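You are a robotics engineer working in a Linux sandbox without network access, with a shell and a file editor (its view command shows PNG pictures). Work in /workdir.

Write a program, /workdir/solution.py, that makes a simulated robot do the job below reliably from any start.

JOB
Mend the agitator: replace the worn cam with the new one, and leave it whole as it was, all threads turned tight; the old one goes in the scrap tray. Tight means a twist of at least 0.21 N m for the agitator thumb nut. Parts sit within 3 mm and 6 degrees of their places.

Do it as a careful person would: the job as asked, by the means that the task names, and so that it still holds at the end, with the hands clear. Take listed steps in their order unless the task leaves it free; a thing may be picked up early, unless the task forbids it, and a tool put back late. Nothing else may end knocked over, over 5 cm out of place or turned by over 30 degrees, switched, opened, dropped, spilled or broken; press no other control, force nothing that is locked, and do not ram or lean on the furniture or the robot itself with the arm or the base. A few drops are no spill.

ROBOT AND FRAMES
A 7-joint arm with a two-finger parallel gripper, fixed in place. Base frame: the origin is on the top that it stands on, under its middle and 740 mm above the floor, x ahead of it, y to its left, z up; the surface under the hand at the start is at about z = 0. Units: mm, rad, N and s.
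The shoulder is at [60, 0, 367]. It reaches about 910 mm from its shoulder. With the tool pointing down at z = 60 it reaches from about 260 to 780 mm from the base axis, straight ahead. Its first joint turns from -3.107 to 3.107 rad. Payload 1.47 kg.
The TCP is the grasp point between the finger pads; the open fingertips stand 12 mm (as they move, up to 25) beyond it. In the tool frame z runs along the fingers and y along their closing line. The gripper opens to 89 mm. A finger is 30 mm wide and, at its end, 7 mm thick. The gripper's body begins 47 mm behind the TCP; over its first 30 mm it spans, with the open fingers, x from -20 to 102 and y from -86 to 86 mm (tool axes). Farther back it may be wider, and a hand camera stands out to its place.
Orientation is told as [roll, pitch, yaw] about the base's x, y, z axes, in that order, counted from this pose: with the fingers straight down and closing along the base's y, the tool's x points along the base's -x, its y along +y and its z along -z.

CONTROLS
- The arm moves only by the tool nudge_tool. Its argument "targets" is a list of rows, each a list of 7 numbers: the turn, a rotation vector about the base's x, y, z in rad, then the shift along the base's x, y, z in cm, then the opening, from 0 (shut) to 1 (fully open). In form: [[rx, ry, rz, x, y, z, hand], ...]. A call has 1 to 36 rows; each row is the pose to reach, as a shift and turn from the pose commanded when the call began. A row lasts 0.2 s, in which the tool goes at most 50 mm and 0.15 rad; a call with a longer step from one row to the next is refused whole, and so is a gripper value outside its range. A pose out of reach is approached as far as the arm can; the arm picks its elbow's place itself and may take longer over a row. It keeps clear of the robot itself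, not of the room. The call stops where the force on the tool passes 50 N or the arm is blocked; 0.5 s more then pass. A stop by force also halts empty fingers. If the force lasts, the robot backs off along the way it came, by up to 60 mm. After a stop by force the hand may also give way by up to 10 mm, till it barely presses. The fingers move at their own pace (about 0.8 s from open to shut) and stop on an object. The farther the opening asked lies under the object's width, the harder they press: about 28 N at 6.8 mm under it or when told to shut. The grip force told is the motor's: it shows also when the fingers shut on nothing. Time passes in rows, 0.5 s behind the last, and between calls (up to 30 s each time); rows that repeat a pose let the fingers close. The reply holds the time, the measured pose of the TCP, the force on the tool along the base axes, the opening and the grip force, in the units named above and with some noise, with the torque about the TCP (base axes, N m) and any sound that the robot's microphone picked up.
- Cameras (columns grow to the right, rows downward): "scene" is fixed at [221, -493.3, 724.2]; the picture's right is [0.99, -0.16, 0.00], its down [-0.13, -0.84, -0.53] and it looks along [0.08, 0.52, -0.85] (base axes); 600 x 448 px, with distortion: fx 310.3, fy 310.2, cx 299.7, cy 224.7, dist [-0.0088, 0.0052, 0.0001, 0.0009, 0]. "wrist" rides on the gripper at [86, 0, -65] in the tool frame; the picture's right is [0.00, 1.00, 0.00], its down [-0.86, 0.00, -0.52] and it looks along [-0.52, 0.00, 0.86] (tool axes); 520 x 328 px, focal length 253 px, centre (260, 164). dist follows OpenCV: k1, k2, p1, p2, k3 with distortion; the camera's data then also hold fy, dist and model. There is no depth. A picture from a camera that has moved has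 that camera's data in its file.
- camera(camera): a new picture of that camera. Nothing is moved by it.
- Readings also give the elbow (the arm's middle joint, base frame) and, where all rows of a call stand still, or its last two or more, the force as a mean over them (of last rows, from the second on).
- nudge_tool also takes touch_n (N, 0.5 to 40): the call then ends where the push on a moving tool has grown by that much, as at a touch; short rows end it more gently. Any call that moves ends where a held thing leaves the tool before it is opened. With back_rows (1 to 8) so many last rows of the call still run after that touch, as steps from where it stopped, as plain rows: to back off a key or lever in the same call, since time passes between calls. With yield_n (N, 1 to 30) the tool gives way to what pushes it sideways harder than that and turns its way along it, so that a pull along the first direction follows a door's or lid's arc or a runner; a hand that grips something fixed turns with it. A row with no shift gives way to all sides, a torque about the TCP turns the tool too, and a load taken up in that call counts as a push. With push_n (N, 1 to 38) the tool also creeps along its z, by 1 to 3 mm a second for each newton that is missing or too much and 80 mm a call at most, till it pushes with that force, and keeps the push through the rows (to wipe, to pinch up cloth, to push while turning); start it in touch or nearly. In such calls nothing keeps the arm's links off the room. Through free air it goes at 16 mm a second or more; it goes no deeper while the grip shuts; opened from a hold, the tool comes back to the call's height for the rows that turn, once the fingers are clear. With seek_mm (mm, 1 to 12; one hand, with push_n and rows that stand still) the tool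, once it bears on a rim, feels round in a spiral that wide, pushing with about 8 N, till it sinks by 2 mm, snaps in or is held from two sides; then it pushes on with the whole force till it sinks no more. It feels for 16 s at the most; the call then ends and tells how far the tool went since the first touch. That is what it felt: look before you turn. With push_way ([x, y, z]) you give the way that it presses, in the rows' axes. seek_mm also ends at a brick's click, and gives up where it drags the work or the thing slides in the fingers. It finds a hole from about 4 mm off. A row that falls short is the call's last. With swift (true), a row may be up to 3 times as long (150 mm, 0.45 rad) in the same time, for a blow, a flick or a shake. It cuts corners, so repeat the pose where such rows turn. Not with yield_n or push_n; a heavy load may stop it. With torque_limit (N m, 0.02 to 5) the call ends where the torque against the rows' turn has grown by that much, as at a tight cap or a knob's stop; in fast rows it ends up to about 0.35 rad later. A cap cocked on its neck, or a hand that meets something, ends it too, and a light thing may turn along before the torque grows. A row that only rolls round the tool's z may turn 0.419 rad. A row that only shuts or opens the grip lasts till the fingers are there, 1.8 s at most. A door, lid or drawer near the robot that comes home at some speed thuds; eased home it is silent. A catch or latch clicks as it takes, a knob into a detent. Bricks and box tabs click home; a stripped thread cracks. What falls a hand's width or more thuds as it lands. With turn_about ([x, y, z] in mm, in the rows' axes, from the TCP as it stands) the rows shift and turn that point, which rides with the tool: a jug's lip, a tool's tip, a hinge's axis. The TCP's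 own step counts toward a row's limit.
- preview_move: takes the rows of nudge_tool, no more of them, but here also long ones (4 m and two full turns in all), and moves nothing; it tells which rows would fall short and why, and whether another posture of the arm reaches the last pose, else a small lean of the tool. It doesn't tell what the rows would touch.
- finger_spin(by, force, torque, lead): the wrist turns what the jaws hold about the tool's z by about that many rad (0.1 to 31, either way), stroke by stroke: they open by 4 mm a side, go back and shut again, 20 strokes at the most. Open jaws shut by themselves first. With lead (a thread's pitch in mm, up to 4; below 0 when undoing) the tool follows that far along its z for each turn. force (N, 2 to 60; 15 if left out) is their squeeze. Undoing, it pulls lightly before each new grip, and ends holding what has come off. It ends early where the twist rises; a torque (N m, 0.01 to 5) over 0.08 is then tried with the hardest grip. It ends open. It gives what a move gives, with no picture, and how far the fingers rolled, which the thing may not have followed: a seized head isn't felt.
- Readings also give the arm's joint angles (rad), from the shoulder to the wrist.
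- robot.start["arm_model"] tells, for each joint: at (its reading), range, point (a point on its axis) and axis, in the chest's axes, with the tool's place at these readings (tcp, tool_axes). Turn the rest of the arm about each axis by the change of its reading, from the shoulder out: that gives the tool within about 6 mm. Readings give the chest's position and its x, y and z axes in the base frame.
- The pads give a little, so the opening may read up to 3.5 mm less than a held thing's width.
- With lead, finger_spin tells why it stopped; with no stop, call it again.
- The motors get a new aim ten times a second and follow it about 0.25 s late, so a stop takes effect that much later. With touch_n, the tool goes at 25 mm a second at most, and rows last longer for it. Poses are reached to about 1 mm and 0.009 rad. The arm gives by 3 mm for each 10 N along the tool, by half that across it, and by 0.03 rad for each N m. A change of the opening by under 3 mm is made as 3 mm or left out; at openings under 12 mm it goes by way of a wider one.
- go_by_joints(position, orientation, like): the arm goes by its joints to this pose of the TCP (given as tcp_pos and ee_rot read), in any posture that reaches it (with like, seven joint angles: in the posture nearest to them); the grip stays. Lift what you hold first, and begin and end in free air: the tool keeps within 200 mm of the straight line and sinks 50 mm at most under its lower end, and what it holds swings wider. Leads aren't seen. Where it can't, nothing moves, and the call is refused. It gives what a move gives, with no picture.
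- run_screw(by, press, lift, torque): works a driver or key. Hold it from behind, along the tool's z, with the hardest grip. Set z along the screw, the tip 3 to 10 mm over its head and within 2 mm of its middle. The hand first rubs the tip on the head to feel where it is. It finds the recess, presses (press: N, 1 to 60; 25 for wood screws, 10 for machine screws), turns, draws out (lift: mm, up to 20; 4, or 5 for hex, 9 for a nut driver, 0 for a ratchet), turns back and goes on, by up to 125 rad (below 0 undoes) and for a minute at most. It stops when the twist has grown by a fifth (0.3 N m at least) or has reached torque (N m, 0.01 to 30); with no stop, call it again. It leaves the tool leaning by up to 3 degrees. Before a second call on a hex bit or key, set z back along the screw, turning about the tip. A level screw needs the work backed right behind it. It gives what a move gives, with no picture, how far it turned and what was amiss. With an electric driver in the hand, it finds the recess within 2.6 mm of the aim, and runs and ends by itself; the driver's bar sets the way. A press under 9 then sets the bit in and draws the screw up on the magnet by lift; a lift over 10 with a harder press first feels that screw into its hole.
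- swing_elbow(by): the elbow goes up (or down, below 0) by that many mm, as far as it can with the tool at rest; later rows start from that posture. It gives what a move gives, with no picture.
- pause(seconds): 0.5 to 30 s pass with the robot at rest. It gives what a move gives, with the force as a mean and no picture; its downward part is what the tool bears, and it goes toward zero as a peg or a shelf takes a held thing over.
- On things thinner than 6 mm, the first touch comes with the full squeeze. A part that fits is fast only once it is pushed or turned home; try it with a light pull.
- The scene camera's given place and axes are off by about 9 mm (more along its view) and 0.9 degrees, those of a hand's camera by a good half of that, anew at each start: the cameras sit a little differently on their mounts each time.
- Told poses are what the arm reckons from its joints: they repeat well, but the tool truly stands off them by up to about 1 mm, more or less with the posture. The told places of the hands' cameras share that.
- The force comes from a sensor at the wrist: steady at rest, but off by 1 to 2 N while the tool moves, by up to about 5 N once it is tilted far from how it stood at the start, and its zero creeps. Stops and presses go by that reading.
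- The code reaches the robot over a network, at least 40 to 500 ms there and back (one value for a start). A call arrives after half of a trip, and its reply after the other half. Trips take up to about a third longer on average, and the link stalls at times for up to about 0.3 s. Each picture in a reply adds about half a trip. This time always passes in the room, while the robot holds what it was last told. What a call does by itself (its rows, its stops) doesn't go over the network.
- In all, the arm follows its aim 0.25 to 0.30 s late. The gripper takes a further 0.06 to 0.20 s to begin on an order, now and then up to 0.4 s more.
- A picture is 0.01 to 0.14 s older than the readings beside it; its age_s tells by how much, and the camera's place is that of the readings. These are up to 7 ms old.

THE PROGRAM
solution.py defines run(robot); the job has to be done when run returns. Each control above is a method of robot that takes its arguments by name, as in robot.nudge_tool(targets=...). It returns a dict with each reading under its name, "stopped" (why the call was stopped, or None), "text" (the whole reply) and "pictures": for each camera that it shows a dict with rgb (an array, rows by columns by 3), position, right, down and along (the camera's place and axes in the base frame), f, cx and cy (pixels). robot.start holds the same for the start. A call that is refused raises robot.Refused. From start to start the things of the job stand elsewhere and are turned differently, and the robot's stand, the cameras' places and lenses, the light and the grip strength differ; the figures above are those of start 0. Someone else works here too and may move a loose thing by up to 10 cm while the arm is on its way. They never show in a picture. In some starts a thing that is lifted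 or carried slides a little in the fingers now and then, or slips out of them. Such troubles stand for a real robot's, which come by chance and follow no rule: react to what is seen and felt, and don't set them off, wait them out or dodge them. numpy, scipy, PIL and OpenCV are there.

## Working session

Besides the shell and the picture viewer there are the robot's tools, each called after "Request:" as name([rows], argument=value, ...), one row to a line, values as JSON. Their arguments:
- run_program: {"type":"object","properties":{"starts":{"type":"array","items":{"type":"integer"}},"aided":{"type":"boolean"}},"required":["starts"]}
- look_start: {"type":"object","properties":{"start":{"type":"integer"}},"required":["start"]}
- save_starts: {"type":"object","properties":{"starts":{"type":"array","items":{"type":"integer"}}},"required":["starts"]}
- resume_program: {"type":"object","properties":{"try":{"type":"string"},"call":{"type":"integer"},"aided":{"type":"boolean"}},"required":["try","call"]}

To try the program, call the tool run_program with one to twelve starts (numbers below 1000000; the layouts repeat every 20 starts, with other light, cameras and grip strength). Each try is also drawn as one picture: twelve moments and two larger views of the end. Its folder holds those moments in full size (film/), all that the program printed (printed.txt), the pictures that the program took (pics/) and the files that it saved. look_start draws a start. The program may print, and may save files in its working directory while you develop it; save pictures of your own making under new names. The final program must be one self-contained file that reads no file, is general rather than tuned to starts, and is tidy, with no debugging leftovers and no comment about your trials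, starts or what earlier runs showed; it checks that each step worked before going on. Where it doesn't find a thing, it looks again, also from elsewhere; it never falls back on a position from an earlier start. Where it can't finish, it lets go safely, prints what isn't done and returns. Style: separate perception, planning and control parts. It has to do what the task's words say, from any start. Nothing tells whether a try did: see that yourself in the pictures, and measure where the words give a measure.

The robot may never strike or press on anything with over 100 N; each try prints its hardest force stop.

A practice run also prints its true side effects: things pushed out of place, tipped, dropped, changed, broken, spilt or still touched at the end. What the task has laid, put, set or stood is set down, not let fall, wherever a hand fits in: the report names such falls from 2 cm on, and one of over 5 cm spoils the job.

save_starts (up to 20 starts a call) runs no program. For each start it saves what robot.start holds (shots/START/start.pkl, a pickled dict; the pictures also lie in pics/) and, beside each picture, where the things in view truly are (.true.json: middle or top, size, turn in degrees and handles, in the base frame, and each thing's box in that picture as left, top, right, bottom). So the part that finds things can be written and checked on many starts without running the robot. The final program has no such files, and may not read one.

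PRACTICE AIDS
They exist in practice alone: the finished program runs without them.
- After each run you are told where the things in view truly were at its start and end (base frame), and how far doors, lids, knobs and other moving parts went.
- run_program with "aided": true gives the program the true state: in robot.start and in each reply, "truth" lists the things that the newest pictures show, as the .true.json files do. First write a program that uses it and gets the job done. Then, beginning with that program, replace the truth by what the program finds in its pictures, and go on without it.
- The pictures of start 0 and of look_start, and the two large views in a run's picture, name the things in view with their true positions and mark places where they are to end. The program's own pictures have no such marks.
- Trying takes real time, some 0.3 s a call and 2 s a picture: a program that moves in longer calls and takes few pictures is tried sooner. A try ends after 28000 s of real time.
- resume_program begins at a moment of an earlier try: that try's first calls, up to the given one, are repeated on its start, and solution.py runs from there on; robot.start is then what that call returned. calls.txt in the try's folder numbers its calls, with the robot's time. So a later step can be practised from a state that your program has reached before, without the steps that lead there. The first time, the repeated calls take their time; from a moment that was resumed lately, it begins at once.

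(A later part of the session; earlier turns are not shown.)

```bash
        self.travel(position + (part.depth + 25) * UP, axes)
        arm.settle(position + (part.depth + 4) * UP, axes, 0.5)
        if arm.lower(position[2], 2.5) and arm.position[2] > position[2] + 2:
            raise Trouble(f"something is in the way of the {part.name}")

    def lift_off(self, part, lean=0.0):
        """Draw a part up off the shaft."""
        arm, pose = self.arm, self.bench.poses[part]
        self.reach_over(part, tool_axes(yaws_at(self.axis, self.flats)[0], lean))
        self.close_on(part, pose)
        self.home_yaws[part] = arm.yaw
        self.draw_up()

    def draw_up(self):
        arm, part = self.arm, self.held
        others = [pose.middle[2] + other.height / 2 for other, pose in self.bench.poses.items()
                  if other is not part and gap(pose.middle, self.axis) < 20]
        arm.rise(max(others + [STUD_TOP]) + 22 - part.seat, 8.0)

    def remove(self, part):
        self.lift_off(part)
        self.park()

    def feel_flats(self, position):
        """Find a yaw at which the jaws close farthest on the nut."""
        arm = self.arm
        yaws, widths = arm.yaw + KNURL * np.arange(3) / 3, []
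        for yaw in yaws:
            arm.move(position, tool_axes(yaw))
            widths.append(arm.jaws(NUT.width - SQUEEZE))
            arm.jaws(NUT.width + 12)
        self.flats = np.angle(-np.sum((widths - np.mean(widths)) * np.exp(2j * np.pi * yaws / KNURL))) * KNURL / (2 * np.pi)

    def regrip_nut(self, z, yaw):
        arm = self.arm
        if arm.opening < NUT.width:
            arm.jaws(NUT.width + 12)
        arm.settle(at_height(self.axis, z), tool_axes(yaw), 0.6)
        if abs(arm.jaws(NUT.width - SQUEEZE) - NUT.width) > 3.0:
            raise Trouble("the fingers missed the thumb nut")

    def holds_fast(self):
        """Pull lightly on what the fingers grip; if it holds, come back down."""
        arm = self.arm
        before = arm.position[2]
        arm.shift(3.0 * UP, still=2)
        if arm.position[2] - before > 1.3:
            return False
        arm.shift(-3.0 * UP)
        return True

    def unscrew_nut(self):
        arm = self.arm
        self.reach_over(NUT, tool_axes(easy_yaw(self.axis) - STROKE / 2))
        z = arm.position[2]
        self.feel_flats(at_height(self.axis, z))
        first = yaws_at(self.axis, self.flats)[0] - STROKE / 2
        for stroke in range(20):
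            self.thread = stroke * STROKE
            self.regrip_nut(z + PITCH * self.thread / (2 * np.pi), first)
            if arm.screw(STROKE, self.axis, 0.14):
                raise Trouble("the thumb nut does not turn")
            if not self.holds_fast():
                break
        else:
            raise Trouble("the thumb nut does not come off")
        self.note_grip(NUT, standing(NUT, self.axis, NUT.seat + arm.position[2] - z))
        arm.rise(20.0, 8.0)
        self.park()

    def scrap_worn_cam(self):
        bench = self.bench
        self.find_tray()
        self.lift_off(WORN_CAM, bench.lean_for_tray())
        self.dogs = dog_turn(self.check_grip(), self.grip.out_of(self.arm.position, self.arm.axes))
        plan = bench.plan_put(WORN_CAM, self.grip, bench.tray_spots(), self.arm.yaw)
        if plan is None or not self.set_down(plan[0], plan[2]):
            raise Trouble("the worn cam could not be set into the tray")
        self.find_tray()

    def fetch(self, part):
        """Take a part with the tool upright; one that needs a leaning tool is first brought nearer."""
        for _ in range(ATTEMPTS):
            self.pick_up(part)
            if self.grip.axis[2] < -np.cos(0.05):
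                return
            self.park()
        raise Trouble(f"the {part.name} cannot be taken squarely")

    def hold_over_shaft(self, yaw, foot):
        """Bring the held part upright over the shaft, its foot at a height; give the TCP's height at its seat."""
        arm, part = self.arm, self.held
        axes = upright_axes(self.grip, yaw)
        self.travel(standing(part, self.axis, foot + 20).middle - axes @ self.grip.middle, axes)
        self.check_grip()
        axes = upright_axes(self.grip, yaw)
        position = standing(part, self.axis, foot).middle - axes @ self.grip.middle
        arm.settle(position, axes, 0.3)
        return position[2] - foot + part.seat

    def slide_on(self, part):
        """Slide the cam or the seal down the shaft to its seat."""
        arm = self.arm
        self.fetch(part)
        if part is NEW_CAM:
            arm.rise(20.0)
            dogs = dog_turn(self.check_grip(), self.grip.out_of(arm.position, arm.axes))
            yaw = yaws_at(self.axis, arm.yaw + self.dogs - dogs, np.pi / 2)[0]
        else:
            yaw = self.home_yaws[part]
        seated = self.hold_over_shaft(yaw, STUD_TOP + 3)
        for _ in range(4):
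            arm.lower(seated - 3, 1.0, 2.5)
            if arm.position[2] < seated + 2.0:
                break
            arm.push(8.0, seek_mm=4.0)
        else:
            raise Trouble(f"the {part.name} does not go down the shaft")
        self.let_go(20.0)
        arm.rise(35.0, 20.0)
        self.bench.poses[part] = standing(part, self.axis, part.seat)
        self.look()

    def screw_nut(self):
        arm = self.arm
        self.fetch(NUT)
        first = easy_yaw(self.axis) + STROKE / 2
        for _ in range(3):
            seated = self.hold_over_shaft(first, STUD_TOP + 3)
            arm.lower(seated + 3, 0.7, 2.5)
            arm.shift(-0.8 * UP)
            arm.screw(-STROKE, self.grip.out_of(arm.position, arm.axes).middle, 0.14)
            if self.holds_fast():
                break
        else:
            raise Trouble("the thumb nut does not catch the thread")
        self.held, arm.load = None, None
        self.bench.poses[NUT] = standing(NUT, self.axis, NUT.seat)
        z, turned = arm.position[2], STROKE
        for _ in range(20):
            self.regrip_nut(z - PITCH * (turned - STROKE) / (2 * np.pi), first)
            slow = turned + STROKE > self.thread - 0.5
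            if any(arm.screw(-STROKE / (1 + slow), self.axis, 0.06 if slow else 0.14, torque_limit=0.18) for _ in range(1 + slow)):
                if self.tighten():
                    break
            turned += wrap(first - arm.yaw - STROKE / 2) + STROKE / 2
            first = yaws_at(self.axis, arm.yaw)[0] + STROKE / 2
        else:
            raise Trouble("the thumb nut does not come tight")
        arm.jaws(NUT.width + 20)
        arm.rise(35.0, 20.0)
        self.look()

    def twist(self):
        moments = []
        for _ in range(5):
            self.arm.shift(np.zeros(3))
            moments.append(self.arm.reading["moment"][2])
        return float(np.median(moments))

    def tighten(self):
        for _ in range(10):
            self.arm.screw(-0.035, self.axis, 0.02)
            if self.twist() > TIGHT:
                return True
        return False

    def snap_cup(self):
        arm = self.arm
        self.fetch(CUP)
        seated = self.hold_over_shaft(self.home_yaws[CUP], NUT.seat + NUT.height + 3)
        arm.lower(seated - 3, 1.5, 3.0)
        if arm.position[2] > seated + 3.5:
            raise Trouble("the softener cup does not go down")
        self.let_go()
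        arm.rise(CUP.depth + 10, 15.0)
        opening = 2 * CUP.hole - 5
        arm.jaws(opening)
        rim = CUP.seat + CUP.height + tip_reach(opening)
        arm.settle(at_height(self.axis, rim + 5), tool_axes(arm.yaw))
        arm.lower(rim - 3)
        arm.heard = ""
        for force in (24.0, 31.0, 38.0):
            arm.push(force, 7)
            if "snap" in arm.heard:
                break
        arm.rise(40.0, 20.0)
        arm.jaws(FULL_OPENING)
        self.look()
        if "snap" not in arm.heard:
            raise Trouble("the softener cup did not snap home")


def run(robot):
    mender = Mender(robot)
    steps = [("find the agitator", mender.survey),
             ("take off the softener cup", lambda: mender.remove(CUP)),
             ("undo the thumb nut", mender.unscrew_nut),
             ("take off the seal", lambda: mender.remove(SEAL)),
             ("put the worn cam in the scrap tray", mender.scrap_worn_cam),
             ("fit the new cam", lambda: mender.slide_on(NEW_CAM)),
             ("put the seal back", lambda: mender.slide_on(SEAL)),
             ("tighten the thumb nut", mender.screw_nut),
             ("press the softener cup home", mender.snap_cup)]
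    for index, (_, step) in enumerate(steps):
        try:
            step()
        except (Trouble, robot.Refused) as trouble:
            print(f"Stopped: {trouble}. Not done: {'; '.join(name for name, _ in steps[index:])}.")
            return
    print("The agitator is mended.")
E
cat > dev/harness.py <<'E'


# ---------------- development harness ----------------
import pickle as _pk, inspect as _ins, traceback as _tb, time as _time, re as _re
np.set_printoptions(precision=2,suppress=True,linewidth=220)
_LOG=open('log.txt','w'); _SHOTS=[]; _STATE={}
def _log(*a): print(*a,file=_LOG,flush=True)
_NAMES={'softener cup':'softener cup','thumb nut':'agitator thumb nut','seal':'agitator seal','worn cam':'worn cam','new cam':'new cam'}
def _truth(part):
    for t in _STATE.get('truth') or []:
        if t['name']==_NAMES[part.name]: return t
def _where(): return '>'.join(f.function for f in reversed(_ins.stack(0)[2:12]) if f.function not in ('run','_run','<lambda>','send','<module>','w','_run_code','_run_module_as_main','<genexpr>','call','persist'))
class _Proxy:
    def __init__(s,r): s._r=r; s.start=r.start; s.Refused=r.Refused; s.n=0
    def __getattr__(s,name):
        def call(**kw):
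            s.n+=1
            try: r=getattr(s._r,name)(**kw)
            except s._r.Refused as e: _log(f'#{s.n} REFUSED',name,_where(),e); raise
            if name=='camera':
                _STATE['truth']=r.get('truth'); m=_STATE['m']
                _SHOTS.append(dict(n=s.n,where=_where(),pic=r['pictures'][kw['camera']],truth=r.get('truth'),mount=m.mount,gains=m.gains,pos=m.arm.position,axes=m.arm.axes,width=m.arm.width,held=m.held and m.held.name,grip=m.held and (m.grip.middle,m.grip.axis)))
                _log(f'#{s.n} PIC {len(_SHOTS)-1}',_where())
            else:
                ex=[x for x in r['text'].split('\n') if not x.startswith(('time','tcp_pos','ee_rot','force','moment','grip_width','grasp_force','joint','elbow','chest','stopped in','mean force','stops so far'))]
                q=r['joint angles']
                _log(f"#{s.n} t{r['time']} {_where()} p{r['tcp_pos']} y{r['ee_rot'][2]} F{r['force']} Mz{r['moment'][2]} w{r['grip_width']}/{r['grasp_force']} q3 {q[2]} q7 {q[6]}",('STOP '+r['stopped'][8:75]) if r['stopped'] else '',*ex)
            return r
        return call
def _fmt(x):
    if isinstance(x,Pose): return f'{x.middle} ax{x.axis}'
    if isinstance(x,Plate): return f'{x.middle[:2]} {np.degrees(x.yaw):.0f}'
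    if isinstance(x,(tuple,list)): return '('+', '.join(_fmt(y) for y in x[:4])+')'
    if isinstance(x,np.ndarray) and x.shape==(3,3): y,s=yaw_and_swing(x); return f'yaw{y:.2f} lean{s[1]:.2f}'
    if isinstance(x,float): return f'{x:.3f}'
    return str(x)
def _wrapf(f):
    def w(*a,**k):
        t0=_time.process_time(); r=f(*a,**k); part=next((x for x in a if isinstance(x,Part)),None); t=part and _truth(part)
        _log('   =',f.__name__,part.name if part else '',_fmt(r),f"| TRUE {t['centre']} y{t['yaw']} t{t['tilt']}" if t else '',f'err {r.middle-t["centre"]}' if t and isinstance(r,Pose) else '',f'{_time.process_time()-t0:.1f}s')
        return r
    return w
for _n in 'spot_agitator calibrate board_yaw find_tray find_standing fit_pose find_in_hand dog_turn find_anyhow find_on_shaft'.split():
    if _n in globals(): globals()[_n]=_wrapf(globals()[_n])
for _c,_ns in ((Bench,'plan_put plan_grasp lean_for_tray plan_righting'),(Mender,'twist holds_fast')):
    for _n in _ns.split():
        if hasattr(_c,_n): setattr(_c,_n,_wrapf(getattr(_c,_n)))
_init=Mender.__init__
def _i(s,r): _init(s,r); _STATE['m']=s
Mender.__init__=_i
def _ti(s,*a): Exception.__init__(s,*a); _log('!!! TROUBLE',type(s).__name__,*a,_where())
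Trouble.__init__=_ti
_run=run
def run(robot):
    try: _run(_Proxy(robot))
    finally:
        for x in _SHOTS: x['pic']=dict(x['pic'],rgb=cv2.imencode('.png',x['pic']['rgb'])[1])
        _pk.dump(_SHOTS,open('shots.pkl','wb'))
        b=_STATE['m'].bench
        if b is not None: cv2.imwrite('map.png',np.clip(b.heights()**.5*15,0,255).astype(np.uint8).T[::-1])
E
cat > dev/build.sh <<'E'
#!/bin/sh
cd /workdir; cat src/a_head.py src/a2_parts.py src/[b-z]*.py > dev/sol.py
if [ "$1" = final ]; then cp dev/sol.py solution.py; else cat dev/sol.py dev/harness.py $1 > solution.py; fi
python3 -m py_compile solution.py
E
chmod +x dev/build.sh; dev/build.sh; cat > dev/t_spot.py <<'E'
import sys,pickle,json,time; sys.path.insert(0,'dev')
from sol import *
np.set_printoptions(precision=2,suppress=True,linewidth=200)
for s in range(20):
    d=pickle.load(open(f'shots/{s}/start.pkl','rb'))
    c=json.load(open(f'shots/{s}/pics/000_scene.true.json'))['things'][0]['centre']
    t=time.time(); g=spot_agitator([Picture(p) for p in d['pictures'].values()])
    print(s,None if g is None else (g-c)[:2],round(time.time()-t,1),end='; ')
print()
for s in (2,3,4,16,18,19):
    sh=pickle.load(open(f'runs/013_start{s}/shots.pkl','rb'))
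    c=np.array([t for t in sh[0]['truth'] if t['name']=='agitator base'][0]['centre'])
    V=[Picture(x['pic']) for x in sh]; t=time.time()
    r=calibrate(V,c+[20,-15,0]); print(s,r and (np.degrees(r[0][:3]),r[0][3:],(r[1]-c)[:2]),round(time.time()-t,1),np.degrees(board_yaw(V,r[1])))
E
python3 dev/t_spot.py
```

```text
0 [-10.   4.] 0.4; 1 [-8.  2.] 0.2; 2 [-10.  12.] 0.2; 3 [-6. 16.] 0.2; 4 [-5.  5.] 0.2; 5 [-16. -10.] 0.2; 6 [-5.  3.] 0.2; 7 [ 0. -2.] 0.2; 8 [4. 0.] 0.2; 9 [-2.  0.] 0.3; 10 [-5. -5.] 0.2; 11 [10.  2.] 0.2; 12 [-2.  8.] 0.2; 13 [  4. -14.] 0.2; 14 [-5.  3.] 0.2; 15 [4. 0.] 0.2; 16 [4. 6.] 0.2; 17 [18. 12.] 0.2; 18 [ 22. -12.] 0.2; 19 [-6.  8.] 0.2; 
2 (array([-0.56,  0.24, -0.26]), array([-5.28, -2.5 , -6.74]), array([-0.36,  0.42])) 1.1 0.0
3 (array([-0.92,  0.53,  0.11]), array([-1.5 , -1.55, -6.72]), array([0.27, 0.33])) 1.1 0.0
4 (array([-0.32,  0.15, -0.16]), array([ 7.55, -2.86,  0.83]), array([0.09, 0.36])) 1.1 -45.0
16 (array([-0.35, -0.76, -0.1 ]), array([-0.29,  0.89,  0.27]), array([0.26, 0.09])) 1.1 0.0
18 (array([-0.26,  0.37, -0.37]), array([ 3.87, -2.21, -1.32]), array([ 0.15, -0.19])) 1.2 0.0
19 (array([-0.32, -0.42,  0.1 ]), array([  1.39,   6.27, -10.01]), array([-0.34,  0.48])) 1.2 0.0
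```

```bash
cd /workdir && wc -l src/*.py dev/*.py && cat dev/build.sh && cat src/a_head.py src/a2_parts.py src/b_picture.py
```

```text
    95 src/a2_parts.py
    88 src/a_head.py
   114 src/b_picture.py
   264 src/c_find.py
   194 src/d_plan.py
   157 src/e_arm.py
   462 src/f_job.py
    38 dev/collect1.py
    10 dev/crop.py
    60 dev/harness.py
    64 dev/lib0.py
     8 dev/mont.py
     8 dev/mounts.py
  1374 dev/sol.py
    49 dev/t_cal.py
    23 dev/t_map.py
    14 dev/t_spot.py
    14 dev/tab.py
  3036 total
#!/bin/sh
cd /workdir; cat src/a_head.py src/a2_parts.py src/[b-z]*.py > dev/sol.py
if [ "$1" = final ]; then cp dev/sol.py solution.py; else cat dev/sol.py dev/harness.py $1 > solution.py; fi
python3 -m py_compile solution.py
"""Mend the agitator: swap its worn cam for the new one and put it together again.

Lengths are in mm, angles in rad, places in the robot's base frame unless said otherwise.
"""
from dataclasses import dataclass, field
from functools import cached_property

import cv2
import numpy as np
from scipy import ndimage
from scipy.optimize import least_squares
from scipy.spatial.transform import Rotation

# ======================================================================================
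# Geometry
# ======================================================================================

UP = np.array([0.0, 0.0, 1.0])
TOOL_DOWN = np.diag([-1.0, 1.0, -1.0])
SHOULDER = np.array([60.0, 0.0, 367.0])
FULL_OPENING = 89.0


class Trouble(Exception):
    """A step did not work."""


def turn(vector):
    return Rotation.from_rotvec(vector).as_matrix()


def turn_vector(matrix):
    return Rotation.from_matrix(matrix).as_rotvec()


def turn_between(a, b):
    """The shortest turn that takes the unit vector a to b."""
    axis = np.cross(a, b)
    size = np.linalg.norm(axis)
    if size < 1e-9:
        return np.eye(3) if a @ b > 0 else turn([np.pi, 0.0, 0.0])
    return turn(axis / size * np.arctan2(size, a @ b))


def wrap(angle, period=2 * np.pi):
    return (angle + period / 2) % period - period / 2


def heading(angle):
    return np.array([np.cos(angle), np.sin(angle), 0.0])


def at_height(point, z):
    return np.array([point[0], point[1], z], float)


def gap(a, b):
    """The level distance between two points."""
    return float(np.hypot(a[0] - b[0], a[1] - b[1]))


def bearing(point):
    """The direction of a point from the shoulder."""
    return np.arctan2(point[1] - SHOULDER[1], point[0] - SHOULDER[0])


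def tool_axes(yaw, lean=0.0):
    """The tool pointing down, leaning about its closing line; above 0 the camera rises."""
    return turn(yaw * UP) @ turn([0.0, lean, 0.0]) @ TOOL_DOWN


def yaw_and_swing(axes):
    """Split tool axes into a yaw and a lean (a turn vector, before the yaw)."""
    upright = turn_between(-axes[:, 2], UP) @ axes @ TOOL_DOWN
    yaw = np.arctan2(upright[1, 0], upright[0, 0])
    return yaw, turn_vector(turn(-yaw * UP) @ axes @ TOOL_DOWN)


def easy_yaw(point):
    """The yaw at which the wrist joint is in the middle of its range."""
    return bearing(point) + np.pi


def tip_reach(opening):
    """How far the fingertips stand beyond the TCP; the fingers swing on 55 mm links."""
    return np.sqrt(55.0 ** 2 - (opening / 2 - 9.0) ** 2) - 30.0


# ======================================================================================
# The things of the job
# ======================================================================================

@dataclass(frozen=True)
class Part:
    """A round part of the agitator."""
    name: str
    colour: str
    height: float
    radius: float        # of its top
    foot_radius: float
    hole: float          # radius of its bore
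    width: float         # what the jaws read on it
    depth: float         # how far the fingertips go down its side
    seat: float          # height of its foot on the agitator


CUP = Part("softener cup", "blue", 76.0, 29.0, 29.0, 25.9, 58.0, 33.0, 176.0)
NUT = Part("thumb nut", "steel", 14.0, 15.7, 15.7, 4.3, 30.5, 12.0, 199.0)
SEAL = Part("seal", "black", 9.0, 18.5, 18.5, 4.6, 35.5, 7.5, 190.0)
WORN_CAM = Part("worn cam", "ochre", 34.0, 21.7, 19.5, 8.7, 42.0, 12.0, 156.0)
NEW_CAM = Part("new cam", "green", 34.0, 21.7, 19.5, 8.7, 42.0, 12.0, 156.0)

BOARD_HALF, BOARD_TOP = 115.0, 16.0
SKIRT_RADIUS, SKIRT_EDGE = 100.0, 20.0
AUGER_RADIUS, AUGER_FOOT, AUGER_TOP = 48.0, 86.0, 176.0
STUD_TOP = 206.5
PITCH = 1.25
KNURL = np.pi / 5             # the grip on a knurled rim repeats after this turn
TRAY_HALF, TRAY_FLOOR, TRAY_RIM = np.array([80.0, 60.0]), 4.0, 30.0


@dataclass
class Pose:
    """Where a part is: its middle, and its axis from foot to top."""
    middle: np.ndarray
    axis: np.ndarray = field(default_factory=UP.copy)

    @property
    def tilt(self):
        return float(np.arccos(np.clip(self.axis[2], -1, 1)))

    def into(self, position, axes):
        return Pose((self.middle - position) @ axes, self.axis @ axes)

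    def out_of(self, position, axes):
        return Pose(position + axes @ self.middle, axes @ self.axis)


def standing(part, place, floor):
    return Pose(at_height(place, floor + part.height / 2))


@dataclass
class Plate:
    """Where the agitator's board or the tray stands."""
    middle: np.ndarray
    yaw: float

    def local(self, points):
        return (np.asarray(points)[..., :2] - self.middle[:2]) @ turn(self.yaw * UP)[:2, :2]

    def covers(self, points, half):
        return np.all(np.abs(self.local(points)) <= half, axis=-1)


def circle(middle, axis, radius, count=48):
    angles = np.arange(count) * 2 * np.pi / count
    frame = turn_between(UP, axis)
    return middle + radius * (np.outer(np.cos(angles), frame[:, 0])
                              + np.outer(np.sin(angles), frame[:, 1]))


def outline(part, pose, count=24):
    """Points on the rims of a part's top and foot."""
    half = pose.axis * part.height / 2
    return np.vstack([circle(pose.middle + half, pose.axis, part.radius, count),
                      circle(pose.middle - half, pose.axis, part.foot_radius, count)])


def box(xs, ys, zs, step):
    """Points that fill a box."""
    sides = [np.linspace(a, b, int(np.ceil(abs(b - a) / step)) + 1) for a, b in (xs, ys, zs)]
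    return np.stack(np.meshgrid(*sides), -1).reshape(-1, 3)


def finger_boxes(opening):
    """The fingers and their knuckles, in the tool frame."""
    half = opening / 2
    return [shape for side in (-1, 1) for shape in (
        box((-15, 15), (side * half, side * (half + 11)), (-20, tip_reach(opening)), 8),
        box((-18, 18), (side * half, side * (half + 42)), (-75, -18), 12))]


# ======================================================================================
# Perception: pictures
# ======================================================================================

# Hue range (degrees), saturation range and value range of each colour.
COLOURS = {
    "blue": ((190, 240), (0.36, 1.0), (0.06, 2.0)),
    "green": ((110, 175), (0.30, 1.0), (0.08, 2.0)),
    "ochre": ((31, 60), (0.55, 1.0), (0.15, 2.0)),
    "red": ((-25, 9), (0.45, 1.0), (0.12, 2.0)),
    "board": ((20, 50), (0.33, 0.85), (0.33, 2.0)),
    "black": ((-180, 180), (0.0, 0.30), (0.0, 0.40)),
    "steel": ((-180, 180), (0.0, 0.36), (0.12, 2.0)),
    "white": ((-180, 180), (0.0, 0.28), (0.36, 2.0)),
}


class Picture:
    """A picture with its camera.

    mount corrects the told camera by a turn and a shift in its own axes, gains balance its
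    white, and hidden marks the pixels that the hand covers.
    """

    def __init__(self, shot, mount=(0.0,) * 6, gains=(1.0,) * 3):
        self.shot = shot
        self.height, self.width = shot["rgb"].shape[:2]
        self.focal = np.array([shot["f"], shot.get("fy", shot["f"])])
        self.middle = np.array([shot["cx"], shot["cy"]]) - 0.5
        self.hidden = np.zeros((self.height, self.width), np.uint8)
        self.remount(np.asarray(mount))
        self.rebalance(gains)

    def rebalance(self, gains):
        rgb = (np.asarray(self.shot["rgb"]) / 255.0 * gains).astype(np.float32)
        self.smooth = cv2.GaussianBlur(rgb, (0, 0), 0.6)
        self.hsv = cv2.cvtColor(cv2.GaussianBlur(rgb, (0, 0), 1.0), cv2.COLOR_RGB2HSV)

    @cached_property
    def grain(self):
        """The doubled direction of the colour gradient, as long as 1 at a clear edge."""
        across, down = (cv2.Sobel(self.smooth, -1, *order, scale=1 / 8) for order in ((1, 0), (0, 1)))
        uu, vv, uv = (cv2.GaussianBlur((a * b).sum(axis=2), (0, 0), 0.7)
                      for a, b in ((across, across), (down, down), (across, down)))
        noise = max(4 * float(np.median(uu + vv)), 1.5e-4)
        return np.stack([uu - vv, 2 * uv], -1) / (uu + vv + noise)[..., None]

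    def remount(self, mount):
        told = np.array([self.shot["right"], self.shot["down"], self.shot["along"]], float).T
        self.axes = told @ turn(mount[:3])
        self.position = np.array(self.shot["position"], float) + told @ mount[3:]

    def project(self, points):
        local = (points - self.position) @ self.axes
        return local[..., :2] / np.maximum(local[..., 2:], 1e-3) * self.focal + self.middle

    def on_level(self, pixels, z):
        """Where the rays of pixels meet the height z."""
        slopes = (np.asarray(pixels, float) - self.middle) / self.focal
        rays = np.concatenate([slopes, np.ones_like(slopes[..., :1])], -1) @ self.axes.T
        return self.position + rays * (z - self.position[2]) / np.minimum(rays[..., 2:], -1e-3)

    def shows(self, pixels, margin=1.0):
        u, v = pixels[..., 0], pixels[..., 1]
        return ((u >= margin) & (u <= self.width - 1 - margin)
                & (v >= margin) & (v <= self.height - 1 - margin))

    def sees(self, pixels):
        return self.shows(pixels) & (sample(self.hidden, pixels) < 0.5)

    def hide(self, points):
        """Mark what lies behind a convex thing as hidden."""
        points = points[(points - self.position) @ self.axes[:, 2] > 20]
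        cv2.fillConvexPoly(self.hidden, cv2.convexHull(self.project(points).astype(np.int32)), 1)

    def mask(self, colour):
        (hue0, hue1), (sat0, sat1), (val0, val1) = COLOURS[colour]
        hue, sat, val = np.moveaxis(self.hsv, -1, 0)
        return (((hue - hue0) % 360 <= hue1 - hue0) & (sat >= sat0) & (sat <= sat1)
                & (val >= val0) & (val <= val1))


def sample(image, pixels):
    """An image's values at an array of pixels."""
    flat = np.clip(pixels, -10, 2000).astype(np.float32).reshape(-1, 2)
    rows = np.resize(flat, (len(flat) // 1000 + 1, 1000, 2))
    values = cv2.remap(image.astype(np.float32, copy=False), rows, None, cv2.INTER_LINEAR,
                       borderMode=cv2.BORDER_REPLICATE)
    return values.reshape(-1, *image.shape[2:])[:len(flat)].reshape(pixels.shape[:-1] + image.shape[2:])


def nearest_edges(picture, pixels, normals, reach):
    """The strongest edge within reach pixels along each normal: its pixels and its contrast."""
    step = 0.25
    offsets = np.arange(-reach - 1.0, reach + 1.0 + step / 2, step)
    profiles = sample(picture.smooth, pixels[:, None] + offsets[:, None] * normals[:, None])
    slope = ndimage.gaussian_filter1d(profiles, 2.0, axis=1, order=1, mode="nearest") / step
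    strength = np.linalg.norm(slope, axis=2)[:, 3:-3]
    peaks = (strength[:, 1:-1] >= strength[:, :-2]) & (strength[:, 1:-1] > strength[:, 2:])
    best = np.argmax(strength[:, 1:-1] * peaks, axis=1) + 1
    rows = np.arange(len(pixels))
    before, peak, after = (strength[rows, best + k] for k in (-1, 0, 1))
    shift = np.clip(0.5 * (before - after) / np.minimum(before - 2 * peak + after, -1e-9), -1, 1)
    edges = pixels + (offsets[best + 3] + shift * step)[:, None] * normals
    return edges, peak * (peaks.any(axis=1) & picture.shows(pixels, reach + 2))


def blobs(mask, least_area=12):
    """The pixels of each connected patch of a mask."""
    count, labels, stats, _ = cv2.connectedComponentsWithStats(mask.astype(np.uint8))
    return [np.argwhere(labels == k)[:, ::-1].astype(float)
            for k in range(1, count) if stats[k, cv2.CC_STAT_AREA] >= least_area]
```

```bash
cd /workdir && cat src/c_find.py
```

```text
# ======================================================================================
# Perception: things
# ======================================================================================

@dataclass
class Rims:
    """Points on the round edges of a thing, from its middle, with the faces that meet there."""
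    points: np.ndarray
    tangents: np.ndarray
    faces: np.ndarray
    walls: np.ndarray

    @classmethod
    def round(cls, axis, edges, count):
        """edges: (radius, height over the middle, end: +1 top or -1 foot, is it an outer edge)."""
        radial = circle(np.zeros(3), axis, 1.0, count)
        rows = []
        for radius, height, end, outer in edges:
            spokes = radial if radius > 10 else radial[::2]
            face = np.tile(axis * end, (len(spokes), 1))
            rows.append([spokes * radius + axis * height, np.cross(axis, spokes), face,
                         spokes if outer else face])
        return cls(*(np.vstack(column) for column in zip(*rows)))

    @classmethod
    def of(cls, part, axis, count=48):
        half = part.height / 2
        return cls.round(axis, [(part.radius, half, 1, True), (part.hole, half, 1, False),
                                (part.foot_radius, -half, -1, True), (part.hole, -half, -1, False)], count)

    def facing(self, picture, middle):
        """The points of which a face is turned to the camera."""
        sight = picture.position - middle - self.points
        sight /= np.linalg.norm(sight, axis=1, keepdims=True)
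        keep = (np.sum(sight * self.faces, 1) > 0.15) | (np.sum(sight * self.walls, 1) > 0.25)
        return Rims(self.points[keep], self.tangents[keep], self.faces[keep], self.walls[keep])

    def drawn(self, picture, middles):
        """The pixels and the normals of the rims, for one middle or an array of them."""
        points = np.asarray(middles)[..., None, :] + self.points
        pixels = picture.project(points)
        along = picture.project(points + 0.1 * self.tangents) - pixels
        return pixels, along[..., ::-1] * [1, -1] / (np.linalg.norm(along, axis=-1, keepdims=True) + 1e-12)


def rim_scores(picture, rims, middles):
    """How well the picture's edges run along the rims, from 0 to 1, for each of many middles."""
    rims = rims.facing(picture, middles.mean(axis=0))
    scores = []
    for chunk in np.array_split(middles, len(middles) // 4000 + 1):
        pixels, normals = rims.drawn(picture, chunk)
        grain = sample(picture.grain, pixels)
        u, v = normals[..., 0], normals[..., 1]
        agreement = grain[..., 0] * (u * u - v * v) + grain[..., 1] * 2 * u * v
        scores.append((agreement * picture.shows(pixels)).mean(axis=1))
    return np.concatenate(scores)


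def rim_edges(picture, rims, middle, reach):
    """Pair the rim points with the edges near them: points, edge pixels, normals."""
    rims = rims.facing(picture, middle)
    pixels, normals = rims.drawn(picture, middle)
    edges, contrast = nearest_edges(picture, pixels, normals, reach)
    clear = contrast > 0.012
    return rims.points[clear], edges[clear], normals[clear]


def grid_around(middle, reach, step):
    return middle + box((-reach, reach), (-reach, reach), (0, 0), step)


def colour_share(picture, colour, points):
    """The share of the points (the last axis but one) that are seen to have a colour."""
    pixels = picture.project(points)
    return (sample(picture.mask(colour), pixels) * picture.shows(pixels)).mean(axis=-1)


def spot_agitator(pictures):
    """The rough place of the whole agitator: a blue cup over a white skirt on a wooden board."""
    places = box((-900, 900), (-900, 900), (0, 0), 8)
    cup = np.vstack([circle(z * UP, UP, 18, 4) for z in (190, 215, 240)])
    skirt = circle(35 * UP, UP, 75, 10)
    board = circle(BOARD_TOP * UP, UP, 110, 12)
    total, best = np.zeros(len(places)), np.zeros(len(places))
    for picture in pictures:
        blue, white, wood = (colour_share(picture, colour, places[:, None] + points)
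                             for colour, points in (("blue", cup), ("white", skirt), ("board", board)))
        score = (blue + 0.1) * (white + 0.1) * (wood + 0.1)
        total += score
        best = np.maximum(best, score)
    k = np.argmax(total)
    return places[k] if best[k] > 0.15 else None


def calibrate(views, guess):
    """The hand camera's mount and the agitator's axis, from views of the cup and the skirt.

    The far views come first: they bring the mount near enough to find the cup in the near ones.
    """
    top = CUP.seat + CUP.height
    cup = [(CUP.radius, top, 1, True), (CUP.hole, top, 1, False)]
    skirt = [(SKIRT_RADIUS, SKIRT_EDGE, 1, True)]
    all_rims = Rims.round(UP, cup + skirt + [(CUP.radius, CUP.seat, -1, True)], 72)
    spread = np.array([0.01, 0.01, 0.01, 6.0, 6.0, 6.0, 30.0, 30.0])
    start = np.r_[np.zeros(6), guess[:2]]

    def solve(state, pairs, scale):
        def misfit(trial):
            for view in views:
                view.remount(trial[:6])
            axis = at_height(trial[6:], 0)
            return np.concatenate([np.sum((view.project(axis + points) - pixels) * normals, axis=1)
                                   for view, points, pixels, normals in pairs] + [(trial - start) / spread])
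        fit = least_squares(misfit, state, x_scale=spread, loss="cauchy", f_scale=scale)
        return fit.x, float(np.median(np.abs(misfit(fit.x))))

    def search(view, edges, state, reach):
        rims = Rims.round(UP, edges, 36)
        places = grid_around(at_height(state[6:], 0), reach, reach / 36)
        return (view, rims.points, *rims.drawn(view, places[np.argmax(rim_scores(view, rims, places))]))

    state, error = start, np.inf
    far = [view for view in views if view.position[2] > top + 170]
    for stage, reach in ((far, 54.0), (views, 18.0)):
        state, _ = solve(state, [search(view, edges, state, reach) for view in stage for edges in (cup, skirt)], 3.0)
        for pixels in (2.5, 1.5):
            axis = at_height(state[6:], 0)
            state, error = solve(state, [(view, *rim_edges(view, all_rims, axis, pixels)) for view in stage], 0.4)
    return (state[:6], at_height(state[6:], 0)) if error < 0.4 else None


def white_gains(views, axis):
    """Colour gains that make the agitator's skirt a warm white."""
    seen = []
    for view in views:
        pixels = view.project(circle(at_height(axis, 35), UP, 80))
        seen.append(sample(np.asarray(view.shot["rgb"]), pixels)[view.shows(pixels)])
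    white = np.median(np.vstack(seen), axis=0)
    return white.mean() / white * [1.02, 1.01, 0.97]


def board_yaw(views, axis):
    """The turn of the square board, within a quarter turn."""
    edge = np.array([turn(k * np.pi / 2 * UP) @ [BOARD_HALF, along, 0.0]
                     for k in range(4) for along in np.linspace(-108, 108, 19)])
    yaws = np.radians(np.arange(-45.0, 45.0))
    score = np.zeros(len(yaws))
    for scale, sign in ((0.96, 1), (1.06, -1)):
        points = at_height(axis, BOARD_TOP) + np.array([edge @ turn(-yaw * UP) for yaw in yaws]) * scale
        score += sign * sum(colour_share(view, "board", points) for view in views)
    return float(yaws[np.argmax(ndimage.gaussian_filter1d(score, 1.5, mode="wrap"))])


def bare_top(views, axis, cells):
    """Which cells are seen to be bare table: those as brown as the top around the board."""
    distance = np.linalg.norm(cells - axis, axis=-1)
    bare = np.zeros(distance.shape, bool)
    for view in views:
        pixels = view.project(cells)
        seen = view.sees(pixels)
        near = seen & (distance > 170) & (distance < 260)
        if not near.any():
            continue
        rgb = sample(cv2.GaussianBlur(view.smooth, (0, 0), 1.5), pixels)
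        hue = wrap(cv2.cvtColor(rgb, cv2.COLOR_RGB2HSV)[..., 0], 360)
        hue -= np.median(hue[near])
        redness = rgb[..., 0] - rgb[..., 1]
        redness /= max(np.median(redness[near]), 1e-3)
        bare |= seen & (hue > -60) & (hue < 10) & (redness > 0.45) & (redness < 2.2)
    labels, _ = ndimage.label(ndimage.binary_opening(ndimage.binary_closing(bare), iterations=2))
    return labels == np.bincount(labels[(distance < 260) & (labels > 0)], minlength=1).argmax()


def find_tray(picture):
    """The red tray and whether all of it is in view, or None."""
    patches = blobs(ndimage.binary_opening(picture.mask("red"), iterations=2), 150)
    best = None
    for pixels in patches:
        points = picture.on_level(pixels, TRAY_RIM - 6)[:, :2]
        (x, y), sides, degrees = cv2.minAreaRect(points.astype(np.float32))
        if min(sides) < 35 or max(sides) > 220 or gap((x, y), picture.position) > 700:
            continue
        yaw = np.radians(degrees) + (np.pi / 2 if sides[1] > sides[0] else 0.0)
        error = np.abs(np.sort(sides)[::-1] - 2 * TRAY_HALF).max()
        if best is None or error < best[0]:
            best = error, Plate(np.array([x, y, 0.0]), yaw)
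    return best and (best[1], best[0] < 16)


def part_scores(picture, part, middles, axis):
    """How much it looks as if a part were at each of many middles, by its rims and its top's colour."""
    top = circle(axis * part.height / 2, axis, (part.radius + part.hole) / 2, 12)
    colour = colour_share(picture, part.colour, middles[:, None] + top)
    scores = np.zeros(len(middles))
    likely = colour > 0.15
    if likely.any():
        edges = rim_scores(picture, Rims.of(part, axis, 32), middles[likely])
        scores[likely] = edges * (0.6 + 0.4 * np.minimum(colour[likely] / 0.6, 1))
    return scores


def find_standing(picture, part, guess, reach):
    """The part, standing as high as guess does and within reach of it, or None."""
    step = np.linalg.norm(guess.middle - picture.position) / picture.focal[0] * 1.3
    middles = grid_around(guess.middle, reach, step)
    rough = middles[np.argmax(part_scores(picture, part, middles, guess.axis))]
    middles = grid_around(rough, 2 * step, step / 3)
    scores = part_scores(picture, part, middles, guess.axis)
    return Pose(middles[np.argmax(scores)], guess.axis) if scores.max() > 0.45 else None


def fit_pose(pictures, part, guess, freedom, frame=np.eye(3), start=None):
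    """Fit a part's rims to the edges in the pictures.

    freedom: how far it may lie from guess, along and about the three axes of frame.
    """
    freedom = np.asarray(freedom, float)
    state = np.zeros(6)
    if start is not None:
        state = np.r_[(start.middle - guess.middle) @ frame,
                      turn_vector(turn_between(guess.axis, start.axis)) @ frame]

    def posed(trial):
        return Pose(guess.middle + frame @ trial[:3], turn(frame @ trial[3:]) @ guess.axis)

    for reach in (2.0, 1.25):
        pose = posed(state)
        pairs = [(picture, *rim_edges(picture, Rims.of(part, pose.axis), pose.middle, reach))
                 for picture in pictures]

        def misfit(trial, pose=pose, pairs=pairs):
            moved = posed(trial)
            swing = turn_between(pose.axis, moved.axis)
            errors = np.concatenate([np.sum((picture.project(moved.middle + points @ swing.T) - pixels) * normals, 1)
                                     for picture, points, pixels, normals in pairs])
            return np.r_[1.5 * errors / np.sqrt(np.sqrt(1 + (errors / 0.3) ** 2)), trial / freedom]

        state = least_squares(misfit, state, x_scale=[1, 1, 1, 0.02, 0.02, 0.02]).x
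    return posed(state)


def find_in_hand(picture, part, expected, axes):
    """A held part that may have slid or swung between the pads, or None if it is not seen there."""
    shifts = box((-12, 12), (0, 0), (-8, 14), 0.6) @ axes.T
    best = 0.0, None
    for swing in np.radians(np.arange(-30, 31, 3)):
        axis = turn(axes[:, 1] * swing) @ expected.axis
        scores = rim_scores(picture, Rims.of(part, axis, 32), expected.middle + shifts) - 0.1 * abs(swing)
        if scores.max() > best[0]:
            best = scores.max(), Pose(expected.middle + shifts[np.argmax(scores)], axis)
    if best[0] < 0.35:
        return None
    return fit_pose([picture], part, expected, (3, 0.4, 4, 0.005, 0.1, 0.005), axes, best[1])


def dog_turn(picture, pose):
    """The direction of a cam's four dogs, within a quarter turn; they are duller than its body."""
    angles = bearing(SHOULDER + picture.position - pose.middle) + np.radians(np.arange(-44.5, 45))
    spokes = np.array([heading(angle) for angle in angles])
    points = np.array([pose.middle + 18.0 * spokes + rise * UP for rise in (-10, -8, -6, -4)])
    dullness = -sample(picture.hsv[..., 1], picture.project(points)).mean(axis=0)
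    return float(np.angle(np.sum(dullness * np.exp(4j * angles))) / 4)
```

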